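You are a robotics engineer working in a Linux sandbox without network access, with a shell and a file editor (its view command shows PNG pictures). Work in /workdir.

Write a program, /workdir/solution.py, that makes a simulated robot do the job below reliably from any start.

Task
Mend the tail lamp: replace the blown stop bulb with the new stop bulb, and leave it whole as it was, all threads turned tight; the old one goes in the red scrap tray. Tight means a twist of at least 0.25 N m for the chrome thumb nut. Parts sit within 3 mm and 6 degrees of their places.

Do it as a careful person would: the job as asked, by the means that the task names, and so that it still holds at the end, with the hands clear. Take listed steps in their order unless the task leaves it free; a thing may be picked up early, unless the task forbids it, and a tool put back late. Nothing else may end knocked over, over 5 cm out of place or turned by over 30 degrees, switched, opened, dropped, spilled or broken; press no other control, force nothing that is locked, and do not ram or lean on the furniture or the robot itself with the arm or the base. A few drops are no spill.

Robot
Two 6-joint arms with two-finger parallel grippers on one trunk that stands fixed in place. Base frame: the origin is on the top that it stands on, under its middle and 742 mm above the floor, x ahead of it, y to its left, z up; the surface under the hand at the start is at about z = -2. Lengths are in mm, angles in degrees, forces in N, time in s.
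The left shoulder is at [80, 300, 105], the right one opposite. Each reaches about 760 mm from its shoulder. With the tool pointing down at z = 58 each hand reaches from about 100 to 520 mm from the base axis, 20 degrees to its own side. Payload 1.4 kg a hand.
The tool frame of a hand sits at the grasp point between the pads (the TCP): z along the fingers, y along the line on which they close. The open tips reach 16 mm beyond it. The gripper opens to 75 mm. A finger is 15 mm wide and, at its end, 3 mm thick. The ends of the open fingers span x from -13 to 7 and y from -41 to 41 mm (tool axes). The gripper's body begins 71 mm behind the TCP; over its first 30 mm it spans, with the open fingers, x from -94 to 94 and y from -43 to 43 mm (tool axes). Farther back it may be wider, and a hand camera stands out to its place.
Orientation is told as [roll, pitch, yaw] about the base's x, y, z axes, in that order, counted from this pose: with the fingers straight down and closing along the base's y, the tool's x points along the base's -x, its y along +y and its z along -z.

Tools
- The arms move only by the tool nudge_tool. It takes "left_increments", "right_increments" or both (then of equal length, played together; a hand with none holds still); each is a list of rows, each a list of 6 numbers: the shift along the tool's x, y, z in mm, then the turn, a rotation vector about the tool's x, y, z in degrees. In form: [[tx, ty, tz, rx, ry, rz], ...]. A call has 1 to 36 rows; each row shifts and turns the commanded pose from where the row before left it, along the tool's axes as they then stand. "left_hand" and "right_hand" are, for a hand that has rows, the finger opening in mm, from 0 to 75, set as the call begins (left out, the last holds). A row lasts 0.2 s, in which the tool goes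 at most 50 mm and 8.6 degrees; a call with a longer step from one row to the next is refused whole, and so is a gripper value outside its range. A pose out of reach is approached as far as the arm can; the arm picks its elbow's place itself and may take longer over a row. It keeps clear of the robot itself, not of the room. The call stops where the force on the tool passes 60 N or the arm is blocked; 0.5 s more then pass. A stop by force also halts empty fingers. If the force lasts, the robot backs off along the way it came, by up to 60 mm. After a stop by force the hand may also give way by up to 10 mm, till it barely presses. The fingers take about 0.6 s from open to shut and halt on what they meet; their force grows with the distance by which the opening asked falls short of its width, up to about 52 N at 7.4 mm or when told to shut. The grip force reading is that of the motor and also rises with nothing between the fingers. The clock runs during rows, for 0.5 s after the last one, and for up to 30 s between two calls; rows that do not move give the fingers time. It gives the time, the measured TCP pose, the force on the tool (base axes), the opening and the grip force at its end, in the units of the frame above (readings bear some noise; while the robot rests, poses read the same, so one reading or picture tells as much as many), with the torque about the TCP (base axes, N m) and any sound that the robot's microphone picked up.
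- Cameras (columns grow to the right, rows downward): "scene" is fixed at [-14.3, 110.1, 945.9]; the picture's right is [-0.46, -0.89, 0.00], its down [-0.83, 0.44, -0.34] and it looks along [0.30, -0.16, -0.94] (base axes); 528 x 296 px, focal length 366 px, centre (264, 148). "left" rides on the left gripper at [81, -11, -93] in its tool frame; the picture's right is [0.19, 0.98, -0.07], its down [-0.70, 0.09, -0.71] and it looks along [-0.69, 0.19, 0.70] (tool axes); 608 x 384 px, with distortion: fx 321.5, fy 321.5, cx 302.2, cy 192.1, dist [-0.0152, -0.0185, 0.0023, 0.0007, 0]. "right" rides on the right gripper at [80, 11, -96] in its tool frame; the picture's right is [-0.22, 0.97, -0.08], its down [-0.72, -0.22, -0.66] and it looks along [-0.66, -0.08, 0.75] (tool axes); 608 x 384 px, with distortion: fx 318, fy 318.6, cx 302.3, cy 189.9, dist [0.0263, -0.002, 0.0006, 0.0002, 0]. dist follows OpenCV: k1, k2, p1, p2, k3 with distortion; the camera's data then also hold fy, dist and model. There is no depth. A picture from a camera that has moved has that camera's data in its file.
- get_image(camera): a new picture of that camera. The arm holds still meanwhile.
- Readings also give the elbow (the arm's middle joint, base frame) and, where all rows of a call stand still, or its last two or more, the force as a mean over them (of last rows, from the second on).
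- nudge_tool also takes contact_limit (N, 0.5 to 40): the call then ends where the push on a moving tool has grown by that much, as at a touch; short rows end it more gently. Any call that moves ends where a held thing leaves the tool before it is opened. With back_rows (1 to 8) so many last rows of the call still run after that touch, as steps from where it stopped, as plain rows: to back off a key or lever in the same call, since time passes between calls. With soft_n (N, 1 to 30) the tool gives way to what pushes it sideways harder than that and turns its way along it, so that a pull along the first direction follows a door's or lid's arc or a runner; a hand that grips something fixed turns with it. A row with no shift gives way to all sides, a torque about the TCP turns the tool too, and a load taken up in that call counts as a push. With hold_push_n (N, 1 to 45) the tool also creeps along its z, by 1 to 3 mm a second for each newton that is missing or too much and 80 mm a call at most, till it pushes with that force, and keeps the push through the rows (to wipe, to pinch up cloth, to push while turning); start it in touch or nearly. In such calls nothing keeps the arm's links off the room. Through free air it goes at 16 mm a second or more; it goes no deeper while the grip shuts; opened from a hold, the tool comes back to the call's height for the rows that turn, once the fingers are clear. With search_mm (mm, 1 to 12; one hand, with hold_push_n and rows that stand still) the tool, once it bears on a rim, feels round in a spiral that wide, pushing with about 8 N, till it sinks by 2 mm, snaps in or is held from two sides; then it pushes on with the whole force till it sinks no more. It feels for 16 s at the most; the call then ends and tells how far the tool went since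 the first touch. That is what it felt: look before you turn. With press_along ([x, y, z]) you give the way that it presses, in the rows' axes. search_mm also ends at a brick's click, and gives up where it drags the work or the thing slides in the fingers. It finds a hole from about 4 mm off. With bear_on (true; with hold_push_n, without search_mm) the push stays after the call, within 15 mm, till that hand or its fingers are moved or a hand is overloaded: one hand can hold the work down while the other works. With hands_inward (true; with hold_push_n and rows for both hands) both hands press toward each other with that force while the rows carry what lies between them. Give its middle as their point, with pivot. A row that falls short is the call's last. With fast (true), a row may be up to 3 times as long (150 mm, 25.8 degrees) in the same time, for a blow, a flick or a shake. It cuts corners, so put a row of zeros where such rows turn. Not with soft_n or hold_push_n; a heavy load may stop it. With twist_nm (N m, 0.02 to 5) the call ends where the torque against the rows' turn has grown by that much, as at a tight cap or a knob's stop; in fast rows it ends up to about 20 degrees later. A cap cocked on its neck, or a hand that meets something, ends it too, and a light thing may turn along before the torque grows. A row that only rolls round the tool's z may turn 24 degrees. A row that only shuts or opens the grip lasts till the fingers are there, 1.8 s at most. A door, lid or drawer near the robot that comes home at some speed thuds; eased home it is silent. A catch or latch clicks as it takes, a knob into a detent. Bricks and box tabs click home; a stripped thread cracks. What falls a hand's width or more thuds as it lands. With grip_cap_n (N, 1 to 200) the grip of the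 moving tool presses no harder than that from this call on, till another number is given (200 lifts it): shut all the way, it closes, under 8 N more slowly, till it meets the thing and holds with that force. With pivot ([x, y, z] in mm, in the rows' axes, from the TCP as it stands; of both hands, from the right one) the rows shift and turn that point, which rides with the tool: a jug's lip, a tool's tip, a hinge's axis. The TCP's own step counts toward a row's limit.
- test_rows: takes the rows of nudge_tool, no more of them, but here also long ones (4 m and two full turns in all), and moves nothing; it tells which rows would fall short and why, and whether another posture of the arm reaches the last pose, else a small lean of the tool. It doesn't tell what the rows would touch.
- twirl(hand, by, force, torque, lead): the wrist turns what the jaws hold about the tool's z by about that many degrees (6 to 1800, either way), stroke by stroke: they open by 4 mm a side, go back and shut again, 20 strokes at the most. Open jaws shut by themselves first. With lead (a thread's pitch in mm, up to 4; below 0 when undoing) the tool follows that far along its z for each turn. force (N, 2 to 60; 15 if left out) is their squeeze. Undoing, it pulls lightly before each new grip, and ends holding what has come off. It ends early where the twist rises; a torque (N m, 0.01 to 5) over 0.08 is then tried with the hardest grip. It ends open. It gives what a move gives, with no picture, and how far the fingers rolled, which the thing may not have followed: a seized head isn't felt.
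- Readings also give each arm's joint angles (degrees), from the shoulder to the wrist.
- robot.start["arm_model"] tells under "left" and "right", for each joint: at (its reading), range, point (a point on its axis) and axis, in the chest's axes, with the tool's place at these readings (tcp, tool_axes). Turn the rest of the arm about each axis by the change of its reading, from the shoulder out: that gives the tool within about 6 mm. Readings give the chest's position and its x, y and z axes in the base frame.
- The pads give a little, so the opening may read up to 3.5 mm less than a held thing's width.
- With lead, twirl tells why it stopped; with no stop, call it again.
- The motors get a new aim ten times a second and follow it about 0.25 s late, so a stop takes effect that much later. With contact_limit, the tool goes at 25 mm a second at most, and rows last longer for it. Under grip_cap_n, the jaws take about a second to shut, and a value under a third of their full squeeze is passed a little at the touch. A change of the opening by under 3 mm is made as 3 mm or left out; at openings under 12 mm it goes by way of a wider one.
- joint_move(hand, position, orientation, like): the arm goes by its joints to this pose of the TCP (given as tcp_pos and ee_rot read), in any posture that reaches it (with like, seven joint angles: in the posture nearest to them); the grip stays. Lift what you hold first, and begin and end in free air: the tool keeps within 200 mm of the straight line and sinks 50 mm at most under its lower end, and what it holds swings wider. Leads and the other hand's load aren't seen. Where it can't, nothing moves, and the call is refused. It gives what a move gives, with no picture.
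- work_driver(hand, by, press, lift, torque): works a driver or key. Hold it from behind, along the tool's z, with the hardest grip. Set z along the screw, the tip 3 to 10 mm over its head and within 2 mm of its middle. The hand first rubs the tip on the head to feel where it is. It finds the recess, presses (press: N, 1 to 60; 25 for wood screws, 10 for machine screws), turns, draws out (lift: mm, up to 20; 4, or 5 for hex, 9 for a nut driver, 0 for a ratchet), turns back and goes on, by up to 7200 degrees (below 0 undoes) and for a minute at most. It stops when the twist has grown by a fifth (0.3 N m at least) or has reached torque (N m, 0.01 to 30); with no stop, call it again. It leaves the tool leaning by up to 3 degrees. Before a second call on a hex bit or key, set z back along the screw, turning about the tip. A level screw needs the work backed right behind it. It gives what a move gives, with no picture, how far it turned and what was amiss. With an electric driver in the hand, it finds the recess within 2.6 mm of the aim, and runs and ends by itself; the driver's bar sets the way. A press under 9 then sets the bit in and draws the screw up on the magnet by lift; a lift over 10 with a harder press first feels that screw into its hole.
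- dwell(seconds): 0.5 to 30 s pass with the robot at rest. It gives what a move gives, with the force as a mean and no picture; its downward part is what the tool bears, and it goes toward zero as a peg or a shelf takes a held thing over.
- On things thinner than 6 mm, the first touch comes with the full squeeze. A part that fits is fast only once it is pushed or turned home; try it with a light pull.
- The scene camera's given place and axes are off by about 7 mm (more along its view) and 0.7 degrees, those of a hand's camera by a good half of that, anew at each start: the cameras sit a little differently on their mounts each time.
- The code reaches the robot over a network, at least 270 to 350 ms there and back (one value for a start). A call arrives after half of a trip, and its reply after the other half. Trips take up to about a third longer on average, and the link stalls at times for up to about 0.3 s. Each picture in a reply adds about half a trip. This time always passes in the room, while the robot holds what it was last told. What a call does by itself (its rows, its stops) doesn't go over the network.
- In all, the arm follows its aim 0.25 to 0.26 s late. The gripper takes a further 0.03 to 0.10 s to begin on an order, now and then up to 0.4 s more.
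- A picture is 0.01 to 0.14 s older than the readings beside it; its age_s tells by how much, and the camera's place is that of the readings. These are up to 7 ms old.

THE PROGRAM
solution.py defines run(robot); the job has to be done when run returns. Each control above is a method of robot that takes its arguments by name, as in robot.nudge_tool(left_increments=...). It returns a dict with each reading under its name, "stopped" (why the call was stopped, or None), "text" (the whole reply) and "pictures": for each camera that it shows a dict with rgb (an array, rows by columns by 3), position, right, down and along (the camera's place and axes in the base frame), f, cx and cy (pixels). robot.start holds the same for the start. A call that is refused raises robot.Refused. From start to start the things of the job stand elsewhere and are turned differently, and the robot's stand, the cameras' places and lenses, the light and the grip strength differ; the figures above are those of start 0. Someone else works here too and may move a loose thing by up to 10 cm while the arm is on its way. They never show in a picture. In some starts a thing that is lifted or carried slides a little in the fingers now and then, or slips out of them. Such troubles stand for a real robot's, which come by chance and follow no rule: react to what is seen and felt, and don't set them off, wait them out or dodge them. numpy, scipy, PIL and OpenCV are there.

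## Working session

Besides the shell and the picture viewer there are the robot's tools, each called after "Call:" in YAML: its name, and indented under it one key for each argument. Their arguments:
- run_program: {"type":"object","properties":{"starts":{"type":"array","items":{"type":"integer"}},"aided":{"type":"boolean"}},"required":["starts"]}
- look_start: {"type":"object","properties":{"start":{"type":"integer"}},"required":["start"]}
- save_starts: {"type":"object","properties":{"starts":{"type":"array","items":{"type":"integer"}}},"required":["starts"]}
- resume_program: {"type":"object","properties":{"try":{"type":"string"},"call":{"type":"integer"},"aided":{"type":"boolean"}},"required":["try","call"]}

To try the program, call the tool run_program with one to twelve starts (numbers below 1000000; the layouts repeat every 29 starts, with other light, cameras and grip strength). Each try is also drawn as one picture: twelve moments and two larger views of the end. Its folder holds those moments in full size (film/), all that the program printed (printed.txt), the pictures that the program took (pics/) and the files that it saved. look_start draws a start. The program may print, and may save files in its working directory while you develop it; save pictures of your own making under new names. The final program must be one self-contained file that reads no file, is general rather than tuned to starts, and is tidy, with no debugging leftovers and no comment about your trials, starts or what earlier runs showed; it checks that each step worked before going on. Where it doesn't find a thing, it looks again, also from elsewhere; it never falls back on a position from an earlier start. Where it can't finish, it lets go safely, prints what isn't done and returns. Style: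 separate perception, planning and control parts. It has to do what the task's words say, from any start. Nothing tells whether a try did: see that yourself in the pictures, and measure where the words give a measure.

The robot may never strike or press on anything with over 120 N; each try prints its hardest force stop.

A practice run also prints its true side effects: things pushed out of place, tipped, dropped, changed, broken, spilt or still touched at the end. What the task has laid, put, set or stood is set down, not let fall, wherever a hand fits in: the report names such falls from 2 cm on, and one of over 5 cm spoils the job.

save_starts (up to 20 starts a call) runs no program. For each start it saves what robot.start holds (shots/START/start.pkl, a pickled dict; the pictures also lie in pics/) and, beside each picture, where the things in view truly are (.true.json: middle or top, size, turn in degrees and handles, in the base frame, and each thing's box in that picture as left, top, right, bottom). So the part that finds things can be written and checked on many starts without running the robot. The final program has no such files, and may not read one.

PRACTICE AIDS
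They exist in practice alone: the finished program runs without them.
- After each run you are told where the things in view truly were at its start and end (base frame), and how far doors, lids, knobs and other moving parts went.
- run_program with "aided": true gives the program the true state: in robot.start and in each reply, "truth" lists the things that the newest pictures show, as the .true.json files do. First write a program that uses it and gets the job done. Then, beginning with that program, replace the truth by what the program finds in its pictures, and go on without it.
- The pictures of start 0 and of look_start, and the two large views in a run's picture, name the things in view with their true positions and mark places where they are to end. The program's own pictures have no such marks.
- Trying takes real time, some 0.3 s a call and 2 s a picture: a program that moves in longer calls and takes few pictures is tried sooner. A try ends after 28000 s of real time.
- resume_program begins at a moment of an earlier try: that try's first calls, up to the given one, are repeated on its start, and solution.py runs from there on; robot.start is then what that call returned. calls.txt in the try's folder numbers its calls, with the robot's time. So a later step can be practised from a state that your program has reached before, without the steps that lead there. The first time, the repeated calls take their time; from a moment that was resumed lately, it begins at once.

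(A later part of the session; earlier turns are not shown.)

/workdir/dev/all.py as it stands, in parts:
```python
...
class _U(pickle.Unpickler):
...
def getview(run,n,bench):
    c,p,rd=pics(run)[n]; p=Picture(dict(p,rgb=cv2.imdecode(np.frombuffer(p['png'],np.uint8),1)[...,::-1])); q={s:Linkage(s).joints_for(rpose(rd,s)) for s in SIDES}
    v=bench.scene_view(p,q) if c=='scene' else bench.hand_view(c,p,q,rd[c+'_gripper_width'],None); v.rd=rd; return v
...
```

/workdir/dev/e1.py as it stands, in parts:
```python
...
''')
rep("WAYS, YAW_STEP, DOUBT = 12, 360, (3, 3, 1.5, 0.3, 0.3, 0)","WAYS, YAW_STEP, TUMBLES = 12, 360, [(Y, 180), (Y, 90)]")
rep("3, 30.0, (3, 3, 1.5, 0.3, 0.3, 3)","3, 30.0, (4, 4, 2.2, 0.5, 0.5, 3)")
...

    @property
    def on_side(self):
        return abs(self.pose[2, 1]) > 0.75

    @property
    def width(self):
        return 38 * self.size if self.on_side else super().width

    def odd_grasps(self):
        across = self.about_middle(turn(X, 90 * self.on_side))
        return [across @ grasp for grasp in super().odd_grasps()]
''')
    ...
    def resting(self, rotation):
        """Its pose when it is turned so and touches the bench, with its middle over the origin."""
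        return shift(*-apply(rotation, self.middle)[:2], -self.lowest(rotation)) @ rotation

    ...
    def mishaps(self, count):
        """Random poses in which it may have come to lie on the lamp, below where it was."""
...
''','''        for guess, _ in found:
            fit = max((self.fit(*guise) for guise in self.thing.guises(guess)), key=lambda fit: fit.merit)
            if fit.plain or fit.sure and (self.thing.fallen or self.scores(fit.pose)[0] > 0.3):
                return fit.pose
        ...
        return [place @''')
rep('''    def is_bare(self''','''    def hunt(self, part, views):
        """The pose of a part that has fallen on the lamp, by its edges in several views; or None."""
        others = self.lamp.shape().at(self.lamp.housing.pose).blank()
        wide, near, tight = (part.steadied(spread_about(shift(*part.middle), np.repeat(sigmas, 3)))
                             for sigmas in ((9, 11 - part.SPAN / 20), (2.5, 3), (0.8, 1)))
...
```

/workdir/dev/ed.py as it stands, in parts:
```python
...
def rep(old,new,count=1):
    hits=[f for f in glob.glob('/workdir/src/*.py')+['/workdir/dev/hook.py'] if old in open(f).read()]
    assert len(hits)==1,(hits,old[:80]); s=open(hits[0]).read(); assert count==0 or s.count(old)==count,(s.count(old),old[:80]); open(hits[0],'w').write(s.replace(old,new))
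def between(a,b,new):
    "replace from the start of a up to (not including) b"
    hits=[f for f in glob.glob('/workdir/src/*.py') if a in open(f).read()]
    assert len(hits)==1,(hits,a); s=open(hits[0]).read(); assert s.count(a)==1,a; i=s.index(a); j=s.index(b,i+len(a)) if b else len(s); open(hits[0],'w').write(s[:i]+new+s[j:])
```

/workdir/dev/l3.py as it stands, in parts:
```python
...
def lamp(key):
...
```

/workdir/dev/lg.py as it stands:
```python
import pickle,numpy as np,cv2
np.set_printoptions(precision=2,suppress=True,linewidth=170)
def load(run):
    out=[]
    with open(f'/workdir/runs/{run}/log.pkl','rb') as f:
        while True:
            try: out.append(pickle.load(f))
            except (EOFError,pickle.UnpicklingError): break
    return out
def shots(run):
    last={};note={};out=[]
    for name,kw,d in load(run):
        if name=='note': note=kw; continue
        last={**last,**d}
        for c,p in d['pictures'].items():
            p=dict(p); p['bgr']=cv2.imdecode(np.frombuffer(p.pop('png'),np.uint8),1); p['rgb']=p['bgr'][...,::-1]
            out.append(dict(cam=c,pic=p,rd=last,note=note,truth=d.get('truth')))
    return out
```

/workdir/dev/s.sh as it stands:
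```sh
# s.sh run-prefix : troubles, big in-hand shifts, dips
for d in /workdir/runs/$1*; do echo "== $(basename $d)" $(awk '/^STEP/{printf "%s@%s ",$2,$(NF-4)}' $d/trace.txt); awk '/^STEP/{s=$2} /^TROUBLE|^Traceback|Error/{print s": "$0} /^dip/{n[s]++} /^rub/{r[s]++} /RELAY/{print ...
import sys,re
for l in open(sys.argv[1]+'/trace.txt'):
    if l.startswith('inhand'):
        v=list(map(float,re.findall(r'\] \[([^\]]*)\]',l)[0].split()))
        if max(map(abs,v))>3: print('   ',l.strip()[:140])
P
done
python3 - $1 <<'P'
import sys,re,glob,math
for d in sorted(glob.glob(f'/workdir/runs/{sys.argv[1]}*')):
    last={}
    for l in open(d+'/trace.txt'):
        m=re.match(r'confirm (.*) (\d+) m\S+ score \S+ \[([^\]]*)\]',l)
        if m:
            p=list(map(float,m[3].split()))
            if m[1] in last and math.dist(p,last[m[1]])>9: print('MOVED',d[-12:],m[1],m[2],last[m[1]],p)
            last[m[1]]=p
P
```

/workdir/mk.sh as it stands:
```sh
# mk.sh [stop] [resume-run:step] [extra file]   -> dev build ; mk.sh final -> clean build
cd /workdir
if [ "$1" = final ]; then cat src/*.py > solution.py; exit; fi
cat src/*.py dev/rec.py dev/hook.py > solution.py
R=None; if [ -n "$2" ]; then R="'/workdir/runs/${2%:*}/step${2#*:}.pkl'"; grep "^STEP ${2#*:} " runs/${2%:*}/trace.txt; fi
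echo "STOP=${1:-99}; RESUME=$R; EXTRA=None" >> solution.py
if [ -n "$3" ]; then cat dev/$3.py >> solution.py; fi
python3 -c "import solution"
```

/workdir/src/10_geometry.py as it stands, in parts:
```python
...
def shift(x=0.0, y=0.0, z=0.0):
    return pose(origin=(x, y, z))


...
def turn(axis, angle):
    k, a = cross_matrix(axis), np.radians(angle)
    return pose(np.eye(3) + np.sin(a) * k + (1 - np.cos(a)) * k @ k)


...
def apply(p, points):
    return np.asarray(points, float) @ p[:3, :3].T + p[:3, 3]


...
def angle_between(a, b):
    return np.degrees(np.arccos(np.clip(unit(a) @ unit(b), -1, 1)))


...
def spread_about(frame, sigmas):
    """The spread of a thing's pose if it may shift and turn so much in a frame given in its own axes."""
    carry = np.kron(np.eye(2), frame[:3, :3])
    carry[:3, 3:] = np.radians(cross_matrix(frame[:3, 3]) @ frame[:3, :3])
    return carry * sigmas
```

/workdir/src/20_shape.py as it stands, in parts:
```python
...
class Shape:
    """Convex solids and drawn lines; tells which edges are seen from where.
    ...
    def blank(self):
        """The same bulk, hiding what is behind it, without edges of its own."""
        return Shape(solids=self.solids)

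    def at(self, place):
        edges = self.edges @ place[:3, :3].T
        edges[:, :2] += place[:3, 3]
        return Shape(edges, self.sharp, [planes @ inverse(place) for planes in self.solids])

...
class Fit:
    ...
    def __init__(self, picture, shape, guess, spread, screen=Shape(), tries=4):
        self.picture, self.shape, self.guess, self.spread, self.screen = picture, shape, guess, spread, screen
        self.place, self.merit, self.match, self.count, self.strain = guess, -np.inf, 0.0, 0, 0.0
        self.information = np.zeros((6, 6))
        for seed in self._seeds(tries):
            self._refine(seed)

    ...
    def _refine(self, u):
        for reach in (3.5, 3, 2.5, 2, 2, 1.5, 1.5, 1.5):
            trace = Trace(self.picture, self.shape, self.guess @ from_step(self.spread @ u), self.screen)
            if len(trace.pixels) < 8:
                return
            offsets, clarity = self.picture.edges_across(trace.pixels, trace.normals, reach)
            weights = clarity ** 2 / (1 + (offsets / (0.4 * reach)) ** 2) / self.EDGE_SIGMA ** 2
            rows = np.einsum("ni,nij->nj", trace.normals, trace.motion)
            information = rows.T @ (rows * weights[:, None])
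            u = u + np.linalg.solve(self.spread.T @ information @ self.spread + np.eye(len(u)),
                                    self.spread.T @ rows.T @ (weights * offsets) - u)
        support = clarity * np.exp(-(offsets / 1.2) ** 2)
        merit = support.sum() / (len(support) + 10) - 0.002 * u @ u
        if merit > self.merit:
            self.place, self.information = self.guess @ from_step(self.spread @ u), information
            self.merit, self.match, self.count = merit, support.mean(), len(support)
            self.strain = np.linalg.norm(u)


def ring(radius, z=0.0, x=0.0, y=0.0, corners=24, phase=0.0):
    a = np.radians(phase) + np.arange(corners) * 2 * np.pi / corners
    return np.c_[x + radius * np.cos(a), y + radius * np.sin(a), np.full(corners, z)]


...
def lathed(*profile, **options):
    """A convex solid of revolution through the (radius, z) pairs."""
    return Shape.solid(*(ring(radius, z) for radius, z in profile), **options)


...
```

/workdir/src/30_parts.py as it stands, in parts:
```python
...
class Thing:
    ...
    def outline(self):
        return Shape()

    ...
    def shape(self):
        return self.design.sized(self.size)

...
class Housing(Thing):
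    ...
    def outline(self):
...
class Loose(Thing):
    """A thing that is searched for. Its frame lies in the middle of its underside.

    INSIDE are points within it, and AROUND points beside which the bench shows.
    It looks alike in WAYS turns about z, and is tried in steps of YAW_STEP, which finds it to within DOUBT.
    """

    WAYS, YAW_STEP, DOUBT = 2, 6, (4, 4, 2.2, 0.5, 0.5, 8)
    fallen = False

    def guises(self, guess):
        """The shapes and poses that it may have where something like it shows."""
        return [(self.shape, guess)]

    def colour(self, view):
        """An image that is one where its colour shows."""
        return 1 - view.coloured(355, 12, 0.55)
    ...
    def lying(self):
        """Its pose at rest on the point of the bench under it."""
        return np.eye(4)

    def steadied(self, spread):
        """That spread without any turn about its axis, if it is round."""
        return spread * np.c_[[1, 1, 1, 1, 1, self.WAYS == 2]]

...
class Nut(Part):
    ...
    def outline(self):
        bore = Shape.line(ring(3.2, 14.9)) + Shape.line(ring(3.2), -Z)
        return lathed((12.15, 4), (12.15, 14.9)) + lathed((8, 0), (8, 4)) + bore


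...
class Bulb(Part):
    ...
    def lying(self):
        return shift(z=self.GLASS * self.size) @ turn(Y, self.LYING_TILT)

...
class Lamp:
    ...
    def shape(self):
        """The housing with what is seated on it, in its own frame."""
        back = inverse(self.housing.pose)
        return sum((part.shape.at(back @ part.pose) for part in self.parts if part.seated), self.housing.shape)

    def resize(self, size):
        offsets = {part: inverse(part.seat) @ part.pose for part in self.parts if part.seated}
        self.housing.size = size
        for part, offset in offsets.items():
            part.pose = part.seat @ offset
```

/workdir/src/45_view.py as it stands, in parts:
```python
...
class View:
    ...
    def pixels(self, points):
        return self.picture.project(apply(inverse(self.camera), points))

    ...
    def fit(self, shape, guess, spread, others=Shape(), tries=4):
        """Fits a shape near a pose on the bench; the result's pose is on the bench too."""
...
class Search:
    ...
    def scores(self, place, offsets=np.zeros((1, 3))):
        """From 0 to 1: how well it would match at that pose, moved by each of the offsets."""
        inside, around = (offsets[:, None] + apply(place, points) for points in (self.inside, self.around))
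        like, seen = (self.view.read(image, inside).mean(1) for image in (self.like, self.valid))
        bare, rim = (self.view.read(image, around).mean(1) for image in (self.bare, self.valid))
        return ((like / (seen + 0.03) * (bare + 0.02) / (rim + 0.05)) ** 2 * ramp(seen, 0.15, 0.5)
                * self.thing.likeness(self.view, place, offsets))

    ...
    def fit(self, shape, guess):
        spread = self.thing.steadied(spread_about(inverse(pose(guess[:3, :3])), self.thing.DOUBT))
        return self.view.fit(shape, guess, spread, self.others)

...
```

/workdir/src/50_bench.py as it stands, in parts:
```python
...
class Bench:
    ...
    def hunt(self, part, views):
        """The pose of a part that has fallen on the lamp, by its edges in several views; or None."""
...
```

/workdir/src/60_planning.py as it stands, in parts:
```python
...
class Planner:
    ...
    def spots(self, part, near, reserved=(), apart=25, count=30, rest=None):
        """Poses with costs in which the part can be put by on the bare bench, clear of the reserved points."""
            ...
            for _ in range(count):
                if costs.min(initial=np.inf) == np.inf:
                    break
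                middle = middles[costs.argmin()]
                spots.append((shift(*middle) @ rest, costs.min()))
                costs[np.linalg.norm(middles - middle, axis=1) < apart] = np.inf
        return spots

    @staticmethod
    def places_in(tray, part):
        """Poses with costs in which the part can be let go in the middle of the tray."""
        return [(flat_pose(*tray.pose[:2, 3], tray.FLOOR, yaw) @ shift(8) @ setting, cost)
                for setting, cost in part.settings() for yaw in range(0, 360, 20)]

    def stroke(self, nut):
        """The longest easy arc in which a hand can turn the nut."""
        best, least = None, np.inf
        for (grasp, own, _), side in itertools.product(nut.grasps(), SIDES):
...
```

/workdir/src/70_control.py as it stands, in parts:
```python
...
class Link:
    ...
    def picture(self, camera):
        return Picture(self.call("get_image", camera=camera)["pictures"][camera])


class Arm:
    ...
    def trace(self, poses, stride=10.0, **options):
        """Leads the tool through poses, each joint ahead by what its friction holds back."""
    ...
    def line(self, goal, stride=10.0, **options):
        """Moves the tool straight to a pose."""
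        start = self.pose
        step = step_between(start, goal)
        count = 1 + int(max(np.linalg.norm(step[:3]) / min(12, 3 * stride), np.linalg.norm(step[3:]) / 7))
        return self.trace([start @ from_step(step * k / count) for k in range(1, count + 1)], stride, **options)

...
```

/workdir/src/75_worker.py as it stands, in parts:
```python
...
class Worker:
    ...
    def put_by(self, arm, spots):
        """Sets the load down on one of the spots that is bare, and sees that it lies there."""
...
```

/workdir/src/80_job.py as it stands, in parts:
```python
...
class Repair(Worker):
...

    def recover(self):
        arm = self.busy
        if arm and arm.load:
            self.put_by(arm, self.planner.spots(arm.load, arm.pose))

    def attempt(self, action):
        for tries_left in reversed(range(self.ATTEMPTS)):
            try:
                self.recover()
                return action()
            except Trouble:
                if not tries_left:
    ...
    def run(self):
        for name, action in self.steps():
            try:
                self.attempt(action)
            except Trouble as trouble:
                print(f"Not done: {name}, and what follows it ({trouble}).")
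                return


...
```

```bash
cd /workdir && cat dev/o.py dev/all.py dev/ed.py; python3 dev/o.py 021_start120 4 3 120x100 398 448 451 453 471:- 473:- 475:- 513
```

```text
from lg import *
import sys
# o.py run cols scale WxH n[:fitindex,..|-][@x,y] ...   overlays of fits on picture after call n (crop centred on last shown fit)
L=load(sys.argv[1]); cols=int(sys.argv[2]); sc=float(sys.argv[3]); W,H=map(int,sys.argv[4].split('x')); P={}; F={}
for n,kw,d in L:
    if n=='fit': F.setdefault(kw['n'],[]).append(kw)
    elif n=='get_image': P[d['n']]=list(d['pictures'].values())[0]['png']
out=[]
for s in sys.argv[5:]:
    s,*c=s.split('@'); n,*k=s.split(':'); n=int(n); im=cv2.imdecode(np.frombuffer(P[n],np.uint8),1); im=cv2.resize((255*(im/255)**.8).astype(np.uint8),None,fx=sc,fy=sc,interpolation=cv2.INTER_CUBIC if sc>1 else cv2.INTER_AREA)
    fs=F.get(n,[]); fs=fs if not k else [] if k[0]=='-' else [fs[int(i)] for i in k[0].split(',')]
    for f,col in zip(fs[::-1],[(0,255,0),(255,0,255),(0,255,255),(255,255,0)]*5):
        for p in f['px']: cv2.circle(im,tuple(int(v) for v in ((p+.5)*sc-.5)*16),14,col,-1,cv2.LINE_AA,4)
    m=np.array(list(map(float,c[0].split(','))))*sc if c else (fs[-1]['px'].min(0)+fs[-1]['px'].max(0))/2*sc if fs and len(fs[-1]['px']) and W<im.shape[1] else np.array(im.shape[1::-1])/2
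    im=cv2.getRectSubPix(im,(W,H),(float(m[0]),float(m[1]))); cv2.putText(im,s,(3,14),0,.45,(0,255,255),1); out.append(im)
while len(out)%cols: out.append(out[0]*0)
cv2.imwrite('/workdir/dev/m.png',np.vstack([np.hstack(out[i:i+cols]) for i in range(0,len(out),cols)]))
from lg import *
import glob,json,sys,time
exec(''.join(open(f).read() for f in sorted(glob.glob('/workdir/src/*.py'))))
def rpose(d,s): return pose(Rotation.from_euler('xyz',d[s+'_ee_rot'],degrees=True).as_matrix(),d[s+'_tcp_pos'])@FINGERS_DOWN
import gzip
class _U(pickle.Unpickler):
    def persistent_load(s,n): return None if n[0]=='@' else globals()[n]
def state(run,k): return _U(gzip.open(f'/workdir/runs/{run}/step{k}.pkl')).load()[0]
@functools.lru_cache(None)
def pics(run):
    rd={}; out={}
    for n,kw,d in load(run):
        rd={**rd,**d}
        if n=='get_image': out[d['n']]=(kw['camera'],d['pictures'][kw['camera']],rd)
    return out
def getview(run,n,bench):
    c,p,rd=pics(run)[n]; p=Picture(dict(p,rgb=cv2.imdecode(np.frombuffer(p['png'],np.uint8),1)[...,::-1])); q={s:Linkage(s).joints_for(rpose(rd,s)) for s in SIDES}
    v=bench.scene_view(p,q) if c=='scene' else bench.hand_view(c,p,q,rd[c+'_gripper_width'],None); v.rd=rd; return v
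_s=open('/workdir/dev/sf.py').read(); exec(_s[_s.index('def draw'):_s.index("exec(open('/workdir/src/30")]); exec(_s[_s.index('def scan'):_s.index('def tagged')])
import glob
def rep(old,new,count=1):
    hits=[f for f in glob.glob('/workdir/src/*.py')+['/workdir/dev/hook.py'] if old in open(f).read()]
    assert len(hits)==1,(hits,old[:80]); s=open(hits[0]).read(); assert count==0 or s.count(old)==count,(s.count(old),old[:80]); open(hits[0],'w').write(s.replace(old,new))
def between(a,b,new):
    "replace from the start of a up to (not including) b"
    hits=[f for f in glob.glob('/workdir/src/*.py') if a in open(f).read()]
    assert len(hits)==1,(hits,a); s=open(hits[0]).read(); assert s.count(a)==1,a; i=s.index(a); j=s.index(b,i+len(a)) if b else len(s); open(hits[0],'w').write(s[:i]+new+s[j:])
```

View /workdir/dev/m.png

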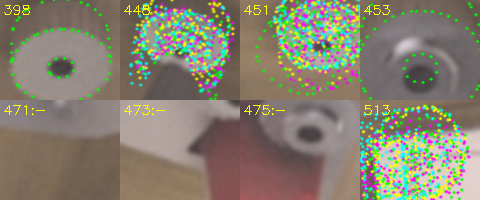

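```bash
cd /workdir && cat > dev/h1.py <<'E'
from all import *
from all import _U
run='021_start120'
b,p,vs=_U(gzip.open(f'/workdir/runs/{run}/hunt471.pkl')).load()
out=[]
for n,pt in ((398,(160,-58,7)),(448,(306,-213,7)),(451,(306,-213,7)),(453,(306,-213,7)),(471,(236,-126,68)),(473,(236,-126,68)),(475,(236,-126,68)),(513,(418,-293,12))):
    v=getview(run,n,b); c=v.pixels(np.array(pt,float))
    im=cv2.getRectSubPix(v.picture.rgb.astype(np.uint8),(100,90),tuple(map(float,c)))[...,::-1]
    out.append(cv2.resize((255*(im/255)**.8).astype(np.uint8),None,fx=3,fy=3,interpolation=cv2.INTER_CUBIC))
cv2.imwrite('/workdir/dev/m.png',np.vstack([np.hstack(out[:4]),np.hstack(out[4:])]))
E
python3 dev/h1.py
```

```text
(no output)
```

View /workdir/dev/m.png

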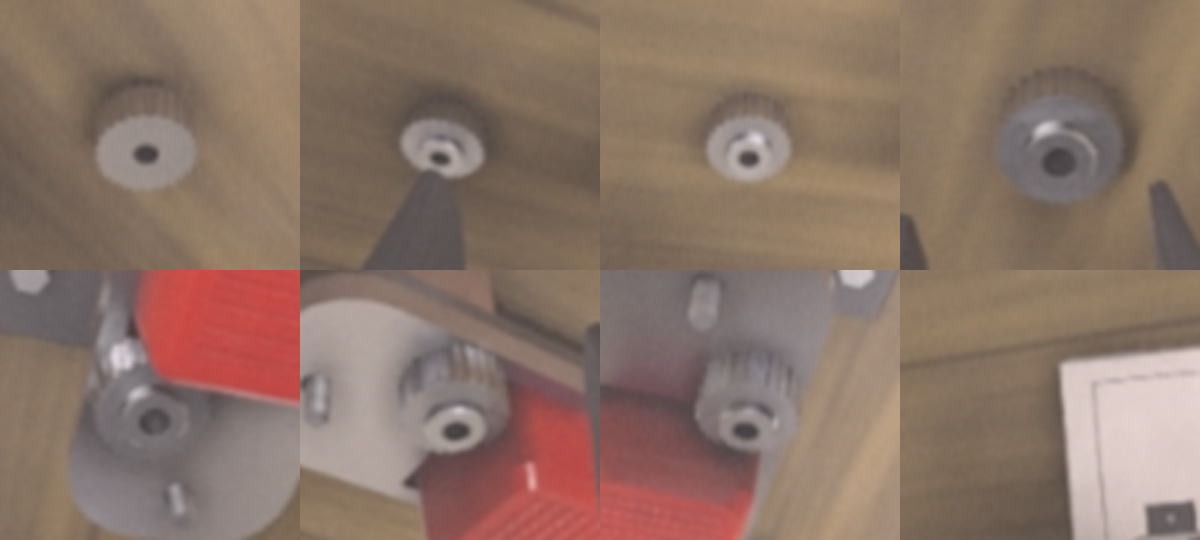

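```bash
cd /workdir && cat > dev/h2.py <<'E'
from all import *
from all import _U
run='021_start120'
b,p,vs=_U(gzip.open(f'/workdir/runs/{run}/hunt471.pkl')).load()
V={n:getview(run,n,b) for n in (398,401,448,451,453,471,473,475)}
for n,c in vs: V[n].camera=c
oth=b.lamp.shape().at(b.lamp.housing.pose).blank()
def mk(r,h,c=0,rb=3.2): return lathed((12.15, h), (12.15, 14.9)) + lathed((r-c, 0), (r, h)) + Shape.line(ring(3.2, 14.9)) + Shape.line(ring(rb), -Z)
for r,h,c in itertools.product((6.5,7,7.5,8),(4,5,6),(0,)):
    s=mk(r,h,c); row=[]
    for n,pt in ((398,(160,-58,7)),(401,(160,-58,7)),(448,(306,-213,7)),(451,(306,-213,7)),(453,(306,-213,7)),(471,(236,-126,68)),(473,(236,-126,68)),(475,(236,-126,68))):
        fs=[V[n].fit(s,shift(*pt)@turn(Y,a)@shift(z=-7.45),[2,2,2,.5,.5,0],oth) for a in (0,180)]
        row.append('/'.join(f'{f.match:.2f}:{(f.match-.25)*f.count:.0f}' for f in fs))
    print(r,h,*row)
E
python3 dev/h2.py
```

```text
6.5 4 0.73:29/0.47:19 0.67:33/0.40:17 0.62:16/0.61:21 0.70:24/0.64:29 0.61:28/0.62:42 0.32:4/0.47:18 0.57:21/0.60:34 0.51:17/0.55:23
6.5 5 0.75:30/0.47:19 0.70:35/0.40:17 0.56:13/0.58:19 0.68:22/0.66:31 0.59:27/0.56:36 0.31:4/0.45:16 0.58:22/0.62:35 0.49:15/0.53:21
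6.5 6 0.72:29/0.43:16 0.68:33/0.41:18 0.56:13/0.55:17 0.63:20/0.55:23 0.54:22/0.50:28 0.32:4/0.43:17 0.56:20/0.49:22 0.48:14/0.43:13
7 4 0.73:30/0.46:19 0.67:33/0.40:17 0.64:17/0.61:22 0.70:23/0.65:31 0.62:29/0.60:40 0.32:4/0.47:18 0.57:21/0.65:31 0.48:15/0.57:25
7 5 0.74:30/0.48:21 0.70:35/0.40:17 0.58:14/0.61:22 0.69:23/0.69:34 0.59:27/0.55:36 0.31:4/0.49:20 0.58:21/0.55:22 0.50:16/0.50:19
7 6 0.72:28/0.44:16 0.68:33/0.41:19 0.55:13/0.57:18 0.63:20/0.60:26 0.53:22/0.47:25 0.32:4/0.46:18 0.57:20/0.43:13 0.48:14/0.39:10
7.5 4 0.73:30/0.45:19 0.67:33/0.39:17 0.64:17/0.61:22 0.69:23/0.65:32 0.61:28/0.58:39 0.30:3/0.46:18 0.57:21/0.59:27 0.49:15/0.53:22
7.5 5 0.74:30/0.49:22 0.70:35/0.39:17 0.53:12/0.63:23 0.69:23/0.64:31 0.60:27/0.52:32 0.31:4/0.45:17 0.58:21/0.47:16 0.50:15/0.43:14
7.5 6 0.69:29/0.43:15 0.68:33/0.41:19 0.54:13/0.57:20 0.62:20/0.59:26 0.53:22/0.47:25 0.31:3/0.43:15 0.56:20/0.42:12 0.47:14/0.36:8
8 4 0.73:30/0.46:20 0.67:33/0.38:16 0.64:17/0.64:24 0.70:24/0.66:34 0.61:28/0.52:32 0.32:4/0.38:11 0.57:21/0.49:18 0.49:15/0.45:16
8 5 0.74:31/0.48:21 0.70:35/0.40:18 0.55:14/0.64:24 0.69:23/0.62:30 0.59:27/0.49:29 0.30:3/0.39:13 0.58:22/0.41:12 0.49:15/0.42:13
8 6 0.70:31/0.42:15 0.67:33/0.41:19 0.53:14/0.57:19 0.63:21/0.54:22 0.53:22/0.44:23 0.31:3/0.36:9 0.55:20/0.37:9 0.49:15/0.34:8
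```

```bash
cd /workdir && cat > /tmp/e.py <<'E'
import sys; sys.path.insert(0,'/workdir/dev')
from ed import *
rep('''    @property
    def plain(self):
        return self.merit > 0.46
''','''    @property
    def evidence(self):
        """How much of the picture it explains beyond chance."""
        return (self.merit - 0.2) * (self.count + 10)

    @property
    def doubt(self):
        """The spread that is left."""
        normal = self.spread.T @ self.information @ self.spread + np.eye(self.spread.shape[1])
        return self.spread @ np.linalg.cholesky(np.linalg.inv(normal))
''')
rep('''        self.place, self.merit, self.match, self.count, self.strain = guess, -np.inf, 0.0, 0, 0.0''','''        self.place, self.merit, self.match, self.count = guess, -1.0, 0.0, 0''')
rep('''            self.strain = np.linalg.norm(u)
''','')
rep('''key=lambda fit: fit.merit)
            if fit.plain or fit.sure and (self.thing.fallen or self.scores(fit.pose)[0] > 0.3):''','''key=lambda fit: fit.evidence)
            if fit.sure and fit.merit + 0.3 * self.scores(fit.pose)[0] > self.thing.PROOF:''')
rep('''which finds it to within DOUBT.
    """

    WAYS, YAW_STEP, DOUBT = 2, 6, (4, 4, 2.2, 0.5, 0.5, 8)''','''which finds it to within DOUBT.
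    Its edges and its colour together have to score more than PROOF.
    """

    WAYS, YAW_STEP, DOUBT, PROOF = 2, 6, (4, 4, 2.2, 0.5, 0.5, 8), 0.46''')
rep('''    WAYS, YAW_STEP, TUMBLES = 12, 360, [(Y, 180), (Y, 90)]''','''    WAYS, YAW_STEP, PROOF, TUMBLES = 12, 360, 0.6, [(Y, 180), (Y, 90)]''')
rep('''lathed((12.15, 4), (12.15, 14.9)) + lathed((8, 0), (8, 4)) + bore''','''lathed((12.15, 4.4), (12.15, 14.9)) + lathed((6.7, 0), (7.1, 4.4)) + bore''')
between('''        wide, near, tight =''','''    def is_bare''','''        wide, tight = (part.steadied(spread_about(shift(*part.middle), np.repeat(sigmas, 3)))
                       for sigmas in ((8, 9 - part.SPAN / 25), (0.9, 1.5)))
        fits = [view.fit(part.shape, guess, wide, others, 2)
                for view, guess in zip(itertools.cycle(views), part.mishaps(300))]
        best, most, tried = None, 0.0, []
        for fit in sorted(fits, key=lambda fit: -fit.evidence):
            marks = apply(fit.pose, [part.middle, part.middle + 20 * Z])
            if len(tried) == 30 or any(np.abs(marks - other).max() < 3 for other in tried):
                continue
            tried.append(marks)
            for second in views:
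                place = second.fit(part.shape, fit.pose, np.hstack([2 * fit.doubt, tight]), others, 2).pose
                again = [view.fit(part.shape, place, tight, others, 1) for view in views]
                evidence = sum(f.evidence for f in again if f.count)
                if evidence > max(most, 0.18 * sum(f.count + 10 for f in again)):
                    best, most = place, evidence
        return best

''')
E
python3 /tmp/e.py; grep -n "strain\|\.plain" src/* dev/hook.py; cat > dev/h3.py <<'E'
from all import *
from all import _U
for f in [f for r in sys.argv[1:] for f in sorted(glob.glob(f'/workdir/runs/{r}*/hunt*.pkl'))]:
    run=f.split('/')[-2]
    b,p,vs=_U(gzip.open(f)).load(); p.design=p.outline()
    V=[getview(run,n,b) for n,c in vs]
    for v,(n,c) in zip(V,vs): v.camera=c
    t=time.time(); r=b.hunt(p,V); oth=b.lamp.shape().at(b.lamp.housing.pose).blank()
    print(f[-24:],p.name,None if r is None else (apply(r,p.middle).round(1),round(angle_between(r[:3,2],Z)),[(round(x.merit,2),x.count) for x in (v.fit(p.shape,r,[1]*6,oth) for v in V)]),round(time.time()-t),[l.split('truth')[1].strip() for l in open(f'/workdir/runs/{run}/trace.txt') if l.startswith('hunt') and f'[{vs[0][0]},' in l],flush=True)
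E
python3 dev/h3.py 021
```

```text
021_start120/hunt422.pkl nut at the red end (array([ 255.9, -136.2,   69. ]), 1, [(np.float64(0.59), 69), (np.float64(0.67), 64), (np.float64(0.57), 65)]) 65 ['[(array([128., 100.,   7.]), 0), (array([ 257., -137.,   68.]), 0)]']
021_start120/hunt442.pkl nut at the red end (array([ 230.7, -102.9,   42.6]), 120, [(np.float64(0.55), 30), (np.float64(0.58), 29), (-1.0, 0)]) 64 ['[(array([128., 100.,   7.]), 0), (array([ 306., -213.,    7.]), 180)]']
021_start120/hunt471.pkl nut at the red end (array([ 236.1, -126.2,   69.4]), 178, [(np.float64(0.44), 91), (np.float64(0.57), 98), (np.float64(0.47), 95)]) 66 ['[(array([128., 100.,   7.]), 0), (array([ 236., -126.,   68.]), 180)]']
```

```bash
cd /workdir && cat > /tmp/e.py <<'E'
import sys; sys.path.insert(0,'/workdir/dev')
from ed import *
rep("best, most, tried = None, 0.0, []","best, most, tried = None, 15.0 * len(views), []")
rep('''    def recover(self):
        arm = self.busy
        if arm and arm.load:
            self.put_by(arm, self.planner.spots(arm.load, arm.pose))
''','''    def recover(self):
        arm = self.busy
        if arm and arm.load:
            self.put_by(arm, self.planner.spots_as_held(arm.load, arm.pose))

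    def give_up(self):
        """Lays down what a hand still holds and draws the hands back, as far as that can be done."""
        for step in (self.recover, self.recover, functools.partial(self.engage, None)):
            with contextlib.suppress(Trouble):
                step()
''')
rep('''                print(f"Not done: {name}, and what follows it ({trouble}).")
                return
''','''                self.give_up()
                print(f"Not done: {name}, and what follows it ({trouble}).")
                return
''')
rep('''    @staticmethod
    def places_in(''','''    def spots_as_held(self, part, near):
        """As spots, and at a higher cost also tilted, for a part that may lie askew in the fingers."""
        tilts = (0, 20, 45, 70, 90, 135, 180) if part.TUMBLES else (0, -20, -45, -60) if part.WAYS > 2 else (0, 8)
        return [(spot, cost + abs(tilt)) for tilt in tilts
                for spot, cost in self.spots(part, near, count=15, rest=part.resting(turn(Y, tilt) @ part.lying()))]

    @staticmethod
    def places_in(''')
E
python3 /tmp/e.py; sh mk.sh
```

```text
(no output)
```

Call:
run_program:
  starts: [121,122,123,124,125,126]
  aided: true

```text
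start 121: the program ran to its end; ended at 1588 s after 576 calls; force stops 0; side effects: none; picture: runs/022_start121/film.png
truly, at the start (base frame, mm): amber tail lens middle [290.0, 163.0, 61.0], turned -88.0 degrees; red tail lens middle [293.0, 89.0, 61.0], turned -88.0 degrees; chrome lamp surround middle [291.0, 126.0, 50.0], turned -88.0 degrees; new stop bulb middle [231.0, -61.0, 6.0], turned -155.0 degrees; chrome thumb nut middle [287.0, 233.0, 62.0], turned 151.0 degrees; chrome thumb nut middle [295.0, 18.0, 62.0], turned 177.0 degrees; red scrap tray inside top [324.0, 414.0, 0.0], turned -82.0 degrees; spares block middle [340.0, -181.0, 8.0], turned -37.0 degrees; red scrap tray middle [324.0, 414.0, 9.0], turned -82.0 degrees; tail lamp leaflet middle [508.0, 119.0, 134.0], turned -104.0 degrees; insulating tape roll middle [631.0, -335.0, 7.0], turned -94.0 degrees; primer aerosol middle [656.0, -425.0, 94.0], turned -116.0 degrees
truly, at the end (base frame, mm): amber tail lens middle [290.0, 163.0, 61.0], turned -88.0 degrees; red tail lens middle [292.0, 89.0, 61.0], turned -88.0 degrees; chrome lamp surround middle [291.0, 127.0, 50.0], turned -88.0 degrees; chrome thumb nut middle [287.0, 233.0, 61.0], turned -32.0 degrees; chrome thumb nut middle [295.0, 18.0, 61.0], turned -77.0 degrees; blown stop bulb middle [323.0, 406.0, 11.0], turned 39.0 degrees; red scrap tray inside top [325.0, 413.0, 0.0], turned -82.0 degrees; red scrap tray middle [325.0, 413.0, 9.0], turned -82.0 degrees; spares block middle [340.0, -181.0, 8.0], turned -37.0 degrees

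start 122: the program ran to its end; ended at 1914 s after 630 calls; force stops 0; side effects: none; picture: runs/022_start122/film.png
truly, at the start (base frame, mm): amber tail lens middle [193.0, 211.0, 72.0], turned -99.0 degrees; red tail lens middle [180.0, 127.0, 72.0], turned -99.0 degrees; chrome lamp surround middle [186.0, 169.0, 60.0], turned -99.0 degrees; new stop bulb middle [262.0, -31.0, 10.0], turned 63.0 degrees; chrome thumb nut middle [205.0, 291.0, 73.0], turned 40.0 degrees; chrome thumb nut middle [167.0, 46.0, 73.0], turned -99.0 degrees; red scrap tray inside top [243.0, 350.0, 3.0], turned 165.0 degrees; insulating tape roll middle [439.0, -357.0, 9.0], turned 49.0 degrees; red scrap tray middle [243.0, 350.0, 11.0], turned 165.0 degrees; tail lamp leaflet middle [442.0, 236.0, 122.0], turned -85.0 degrees; primer aerosol middle [401.0, -461.0, 92.0], turned -122.0 degrees; spares block middle [157.0, -88.0, 31.0], turned -134.0 degrees
truly, at the end (base frame, mm): amber tail lens middle [193.0, 211.0, 72.0], turned -99.0 degrees; red tail lens middle [180.0, 127.0, 72.0], turned -99.0 degrees; chrome lamp surround middle [186.0, 170.0, 60.0], turned -99.0 degrees; chrome thumb nut middle [205.0, 291.0, 73.0], turned 15.0 degrees; chrome thumb nut middle [167.0, 46.0, 73.0], turned -99.0 degrees; blown stop bulb middle [245.0, 348.0, 14.0], turned -40.0 degrees; red scrap tray inside top [243.0, 350.0, 3.0], turned 165.0 degrees; red scrap tray middle [243.0, 350.0, 11.0], turned 165.0 degrees; primer aerosol middle [401.0, -461.0, 92.0], turned -122.0 degrees; insulating tape roll middle [439.0, -357.0, 9.0], turned 49.0 degrees; tail lamp leaflet middle [446.0, 237.0, 122.0], turned -85.0 degrees; spares block middle [157.0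, -88.0, 31.0], turned -134.0 degrees

start 123: the program ran to its end; ended at 1605 s after 575 calls; force stops 0; side effects: none; picture: runs/022_start123/film.png
truly, at the start (base frame, mm): amber tail lens middle [293.0, 32.0, 56.0], turned -89.0 degrees; red tail lens middle [294.0, -43.0, 56.0], turned -89.0 degrees; chrome lamp surround middle [293.0, -6.0, 46.0], turned -89.0 degrees; new stop bulb middle [334.0, -199.0, 1.0], turned -56.0 degrees; chrome thumb nut middle [292.0, 103.0, 58.0], turned 131.0 degrees; chrome thumb nut middle [295.0, -115.0, 57.0], turned 35.0 degrees; red scrap tray inside top [259.0, 182.0, -5.0], turned -104.0 degrees; spares block middle [340.0, -329.0, 20.0], turned 68.0 degrees; red scrap tray middle [259.0, 182.0, 4.0], turned -104.0 degrees; tail lamp leaflet middle [543.0, -59.0, 123.0], turned -107.0 degrees; insulating tape roll middle [661.0, -450.0, 2.0], turned -82.0 degrees; bearing grease tub middle [640.0, 546.0, 36.0], turned -12.0 degrees; primer aerosol middle [669.0, -643.0, 83.0], turned -74.0 degrees
truly, at the end (base frame, mm): amber tail lens middle [293.0, 31.0, 56.0], turned -89.0 degrees; red tail lens middle [294.0, -43.0, 56.0], turned -89.0 degrees; chrome lamp surround middle [294.0, -5.0, 45.0], turned -89.0 degrees; chrome thumb nut middle [292.0, 103.0, 57.0], turned 155.0 degrees; chrome thumb nut middle [295.0, -115.0, 57.0], turned 158.0 degrees; blown stop bulb middle [259.0, 166.0, 6.0], turned -40.0 degrees; red scrap tray inside top [261.0, 184.0, -5.0], turned -104.0 degrees; spares block middle [340.0, -329.0, 20.0], turned 68.0 degrees; red scrap tray middle [261.0, 184.0, 4.0], turned -104.0 degrees

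start 124: the program ran to its end; ended at 1599 s after 577 calls; force stops 0; side effects: none; picture: runs/022_start124/film.png
truly, at the start (base frame, mm): amber tail lens middle [299.0, 162.0, 65.0], turned -105.0 degrees; red tail lens middle [278.0, 83.0, 65.0], turned -105.0 degrees; chrome lamp surround middle [288.0, 122.0, 54.0], turned -105.0 degrees; new stop bulb middle [379.0, -55.0, 6.0], turned 74.0 degrees; chrome thumb nut middle [318.0, 237.0, 66.0], turned -105.0 degrees; chrome thumb nut middle [258.0, 7.0, 66.0], turned -105.0 degrees; red scrap tray inside top [393.0, 305.0, -1.0], turned 160.0 degrees; red scrap tray middle [393.0, 305.0, 8.0], turned 160.0 degrees; insulating tape roll middle [432.0, -418.0, 5.0], turned 50.0 degrees; spares block middle [255.0, -187.0, 7.0], turned -80.0 degrees; primer aerosol middle [443.0, -563.0, 99.0], turned -135.0 degrees; tail lamp leaflet middle [608.0, 116.0, 119.0], turned -107.0 degrees
truly, at the end (base frame, mm): amber tail lens middle [298.0, 162.0, 65.0], turned -105.0 degrees; red tail lens middle [278.0, 83.0, 65.0], turned -104.0 degrees; chrome lamp surround middle [288.0, 123.0, 54.0], turned -104.0 degrees; chrome thumb nut middle [318.0, 237.0, 66.0], turned -142.0 degrees; chrome thumb nut middle [258.0, 7.0, 66.0], turned -13.0 degrees; blown stop bulb middle [391.0, 312.0, 10.0], turned 61.0 degrees; red scrap tray inside top [393.0, 305.0, -1.0], turned 160.0 degrees; spares block middle [255.0, -187.0, 7.0], turned -80.0 degrees; primer aerosol middle [443.0, -563.0, 99.0], turned -135.0 degrees; insulating tape roll middle [432.0, -418.0, 5.0], turned 50.0 degrees; red scrap tray middle [393.0, 305.0, 8.0], turned 160.0 degrees

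start 125: the program ran to its end; ended at 1599 s after 585 calls; force stops 0; side effects: none; picture: runs/022_start125/film.png
truly, at the start (base frame, mm): amber tail lens middle [285.0, 39.0, 63.0], turned -91.0 degrees; red tail lens middle [284.0, -38.0, 63.0], turned -91.0 degrees; chrome lamp surround middle [284.0, 1.0, 52.0], turned -91.0 degrees; new stop bulb middle [173.0, 36.0, 7.0], turned -91.0 degrees; chrome thumb nut middle [287.0, 112.0, 64.0], turned 93.0 degrees; chrome thumb nut middle [282.0, -111.0, 63.0], turned -91.0 degrees; red scrap tray inside top [336.0, 306.0, 0.0], turned -71.0 degrees; red scrap tray middle [336.0, 306.0, 9.0], turned -71.0 degrees; spares block middle [298.0, -353.0, 8.0], turned -45.0 degrees; tail lamp leaflet middle [551.0, -127.0, 124.0], turned -82.0 degrees; insulating tape roll middle [570.0, -464.0, 6.0], turned 101.0 degrees; primer aerosol middle [600.0, -592.0, 95.0], turned -51.0 degrees; bearing grease tub middle [578.0, 612.0, 39.0], turned -46.0 degrees
truly, at the end (base frame, mm): amber tail lens middle [286.0, 39.0, 63.0], turned -91.0 degrees; red tail lens middle [284.0, -37.0, 63.0], turned -91.0 degrees; chrome lamp surround middle [285.0, 1.0, 52.0], turned -91.0 degrees; chrome thumb nut middle [287.0, 112.0, 63.0], turned -58.0 degrees; chrome thumb nut middle [282.0, -111.0, 63.0], turned -136.0 degrees; blown stop bulb middle [341.0, 294.0, 11.0], turned 114.0 degrees; red scrap tray inside top [338.0, 307.0, 0.0], turned -71.0 degrees; spares block middle [298.0, -353.0, 8.0], turned -45.0 degrees; red scrap tray middle [338.0, 307.0, 9.0], turned -71.0 degrees; insulating tape roll middle [570.0, -464.0, 6.0], turned 101.0 degrees

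start 126: the program ran to its end; ended at 1687 s after 618 calls; force stops 0; side effects: none; picture: runs/022_start126/film.png
truly, at the start (base frame, mm): amber tail lens middle [295.0, -44.0, 59.0], turned -104.0 degrees; red tail lens middle [277.0, -118.0, 59.0], turned -104.0 degrees; chrome lamp surround middle [286.0, -81.0, 49.0], turned -104.0 degrees; new stop bulb middle [341.0, -66.0, 4.0], turned -150.0 degrees; chrome thumb nut middle [312.0, 26.0, 61.0], turned 109.0 degrees; chrome thumb nut middle [260.0, -188.0, 61.0], turned -170.0 degrees; red scrap tray inside top [407.0, 213.0, -2.0], turned -109.0 degrees; red scrap tray middle [407.0, 213.0, 6.0], turned -109.0 degrees; tail lamp leaflet middle [572.0, -127.0, 130.0], turned -98.0 degrees; spares block middle [182.0, -416.0, 5.0], turned -123.0 degrees; insulating tape roll middle [473.0, -627.0, 4.0], turned -144.0 degrees; bearing grease tub middle [716.0, 451.0, 35.0], turned -76.0 degrees
truly, at the end (base frame, mm): amber tail lens middle [295.0, -44.0, 59.0], turned -104.0 degrees; red tail lens middle [277.0, -117.0, 59.0], turned -104.0 degrees; chrome lamp surround middle [285.0, -81.0, 49.0], turned -104.0 degrees; chrome thumb nut middle [312.0, 26.0, 60.0], turned 76.0 degrees; chrome thumb nut middle [260.0, -188.0, 60.0], turned -154.0 degrees; blown stop bulb middle [411.0, 209.0, 8.0], turned -20.0 degrees; red scrap tray inside top [407.0, 213.0, -2.0], turned -109.0 degrees; spares block middle [182.0, -416.0, 5.0], turned -123.0 degrees; red scrap tray middle [407.0, 213.0, 6.0], turned -109.0 degrees; insulating tape roll middle [473.0, -627.0, 4.0], turned -144.0 degrees
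```

```bash
cd /workdir; sh dev/s.sh 022; cat runs/022*/printed.txt; grep -h "heard" runs/022*/trace.txt | sed 's/.*>>//' | cut -c1-80 | sort | uniq -c
```

```text
== 022_start121 0@0 1@36 2@110 3@182 4@204 5@228 6@253 7@310 8@337 9@371 10@474 11@575
dips6=1/1 dips7=1/ dips8=1/1 dips9=1/1 dips10=1/ 
    inhand red lens [(0.65, 156), (0.66, 156)] [ 0.36 -0.05 -4.2   0.44 -0.02 -0.3 ]  ERR [-1.4 -1.   2.4] ttilt 2
    inhand new bulb [(0.69, 75), (0.69, 76)] [-0.14 -0.4   0.81  0.29 -3.75 -0.  ]  ERR [ 0.7 -1.7  1.1] ttilt 76
== 022_start122 0@0 1@39 2@119 3@185 4@205 5@227 6@268 7@317 8@349 9@382 10@481 11@629
10: TROUBLE 497 the nut at the amber end can't be brought to its place as it is held
10: TROUBLE 519 the nut at the amber end can't be brought to its place as it is held
10: #538 >> stopped in row 11 (left hand): the held thing left the tool; the commanded pose is now the measured one
10: TROUBLE 538 the nut at the amber end slipped out of the fingers
10: TROUBLE TROUBLE 538 the nut at the amber end slipped out of the fingers
dips6=1/1 dips7=1/2 dips8=1/ dips9=1/1 dips10=1/1 
    inhand blown bulb [(0.61, 72), (0.65, 71)] [ 0.88  0.02 -1.03  0.16 -3.11 -0.  ]  ERR [-0.2  1.4  2.2] ttilt 41
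    inhand red lens [(0.66, 185), (0.66, 185)] [-0.69  0.21 -1.29  0.23  3.01  0.47]  ERR [-0.2  0.5 -0.6] ttilt 0
== 022_start123 0@0 1@38 2@108 3@180 4@198 5@218 6@241 7@301 8@328 9@369 10@469 11@574
10: TROUBLE 474 the nut at the amber end is no longer where it was
dips6=1/1 dips7=1/1 dips8=1/ dips9=1/1 dips10=1/1 
== 022_start124 0@0 1@36 2@100 3@171 4@208 5@231 6@252 7@319 8@351 9@375 10@467 11@576
3: #179 >> stopped in row 14 (left hand): the held thing left the tool; the commanded pose is now the measured one
3: TROUBLE 180 the surround slipped out of the fingers
3: TROUBLE TROUBLE 180 the surround slipped out of the fingers
dips6=2/2 dips7=1/ dips8=1/ dips9=1/ dips10=2/1 
    inhand new bulb [(0.55, 78), (0.56, 78)] [ 0.3  -0.15  0.3  -0.31 -3.1   0.  ]  ERR [1.6 1.6 1.9] ttilt 2
== 022_start125 0@0 1@38 2@98 3@170 4@189 5@210 6@236 7@306 8@342 9@385 10@480 11@584
6: RELAY
8: TROUBLE 347 the surround is no longer where it was
dips6=1/ dips7=1/ dips8=1/1 dips9=1/ dips10=1/1 
    inhand blown bulb [(0.64, 59), (0.69, 61)] [ 1.14 -0.32 -5.28 -0.66 -1.11 -0.  ]  ERR [-0.8  1.   0.6] ttilt 2
    inhand surround [(0.77, 380), (0.77, 381)] [ 0.12  0.11 -3.62  0.22 -0.02 -0.21]  ERR [-0.6 -0.7  0.7] ttilt 1
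== 022_start126 0@0 1@36 2@96 3@158 4@178 5@198 6@227 7@366 8@407 9@435 10@522 11@617
6: RELAY
6: RELAY
6: RELAY
6: RELAY
dips6=1/1 dips7=2/1 dips8=1/ dips9=1/ dips10=1/1 
MOVED 022_start121 scrap tray 245 [312.3, 419.9, -1.1] [317.5, 406.3, 0.4]
MOVED 022_start121 scrap tray 253 [317.5, 406.3, 0.4] [310.9, 418.8, 4.1]
MOVED 022_start122 scrap tray 251 [253.5, 363.6, 2.8] [255.1, 367.8, -5.7]
MOVED 022_start122 scrap tray 268 [257.7, 368.0, -3.6] [252.5, 362.6, 1.4]
MOVED 022_start122 nut at the amber end 541 [322.4, 199.1, 0.7] [308.5, 210.0, 1.2]
MOVED 022_start123 scrap tray 231 [252.7, 176.1, -0.5] [261.6, 165.4, -6.7]
MOVED 022_start123 scrap tray 241 [261.6, 165.4, -6.7] [260.8, 182.5, -5.9]
MOVED 022_start123 nut at the amber end 476 [380.7, 137.1, 0.0] [394.6, 215.2, 0.3]
MOVED 022_start125 scrap tray 227 [306.0, 350.5, 2.5] [313.1, 355.8, -3.8]
MOVED 022_start125 new bulb 258 [171.1, 81.6, 14.3] [182.7, 170.9, 13.7]
MOVED 022_start125 surround 349 [302.4, -160.0, -0.1] [218.5, -126.9, 0.4]
MOVED 022_start126 new bulb 254 [346.4, -65.3, 12.2] [389.7, -152.1, 14.4]
MOVED 022_start126 new bulb 274 [389.8, -151.9, 14.6] [399.6, -147.1, 14.1]
MOVED 022_start126 new bulb 295 [398.6, -147.3, 14.1] [381.8, -153.5, 14.4]
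MOVED 022_start126 new bulb 315 [381.8, -157.3, 14.4] [388.7, -149.3, 14.4]
      6  heard: pop
      6  heard: snap
```

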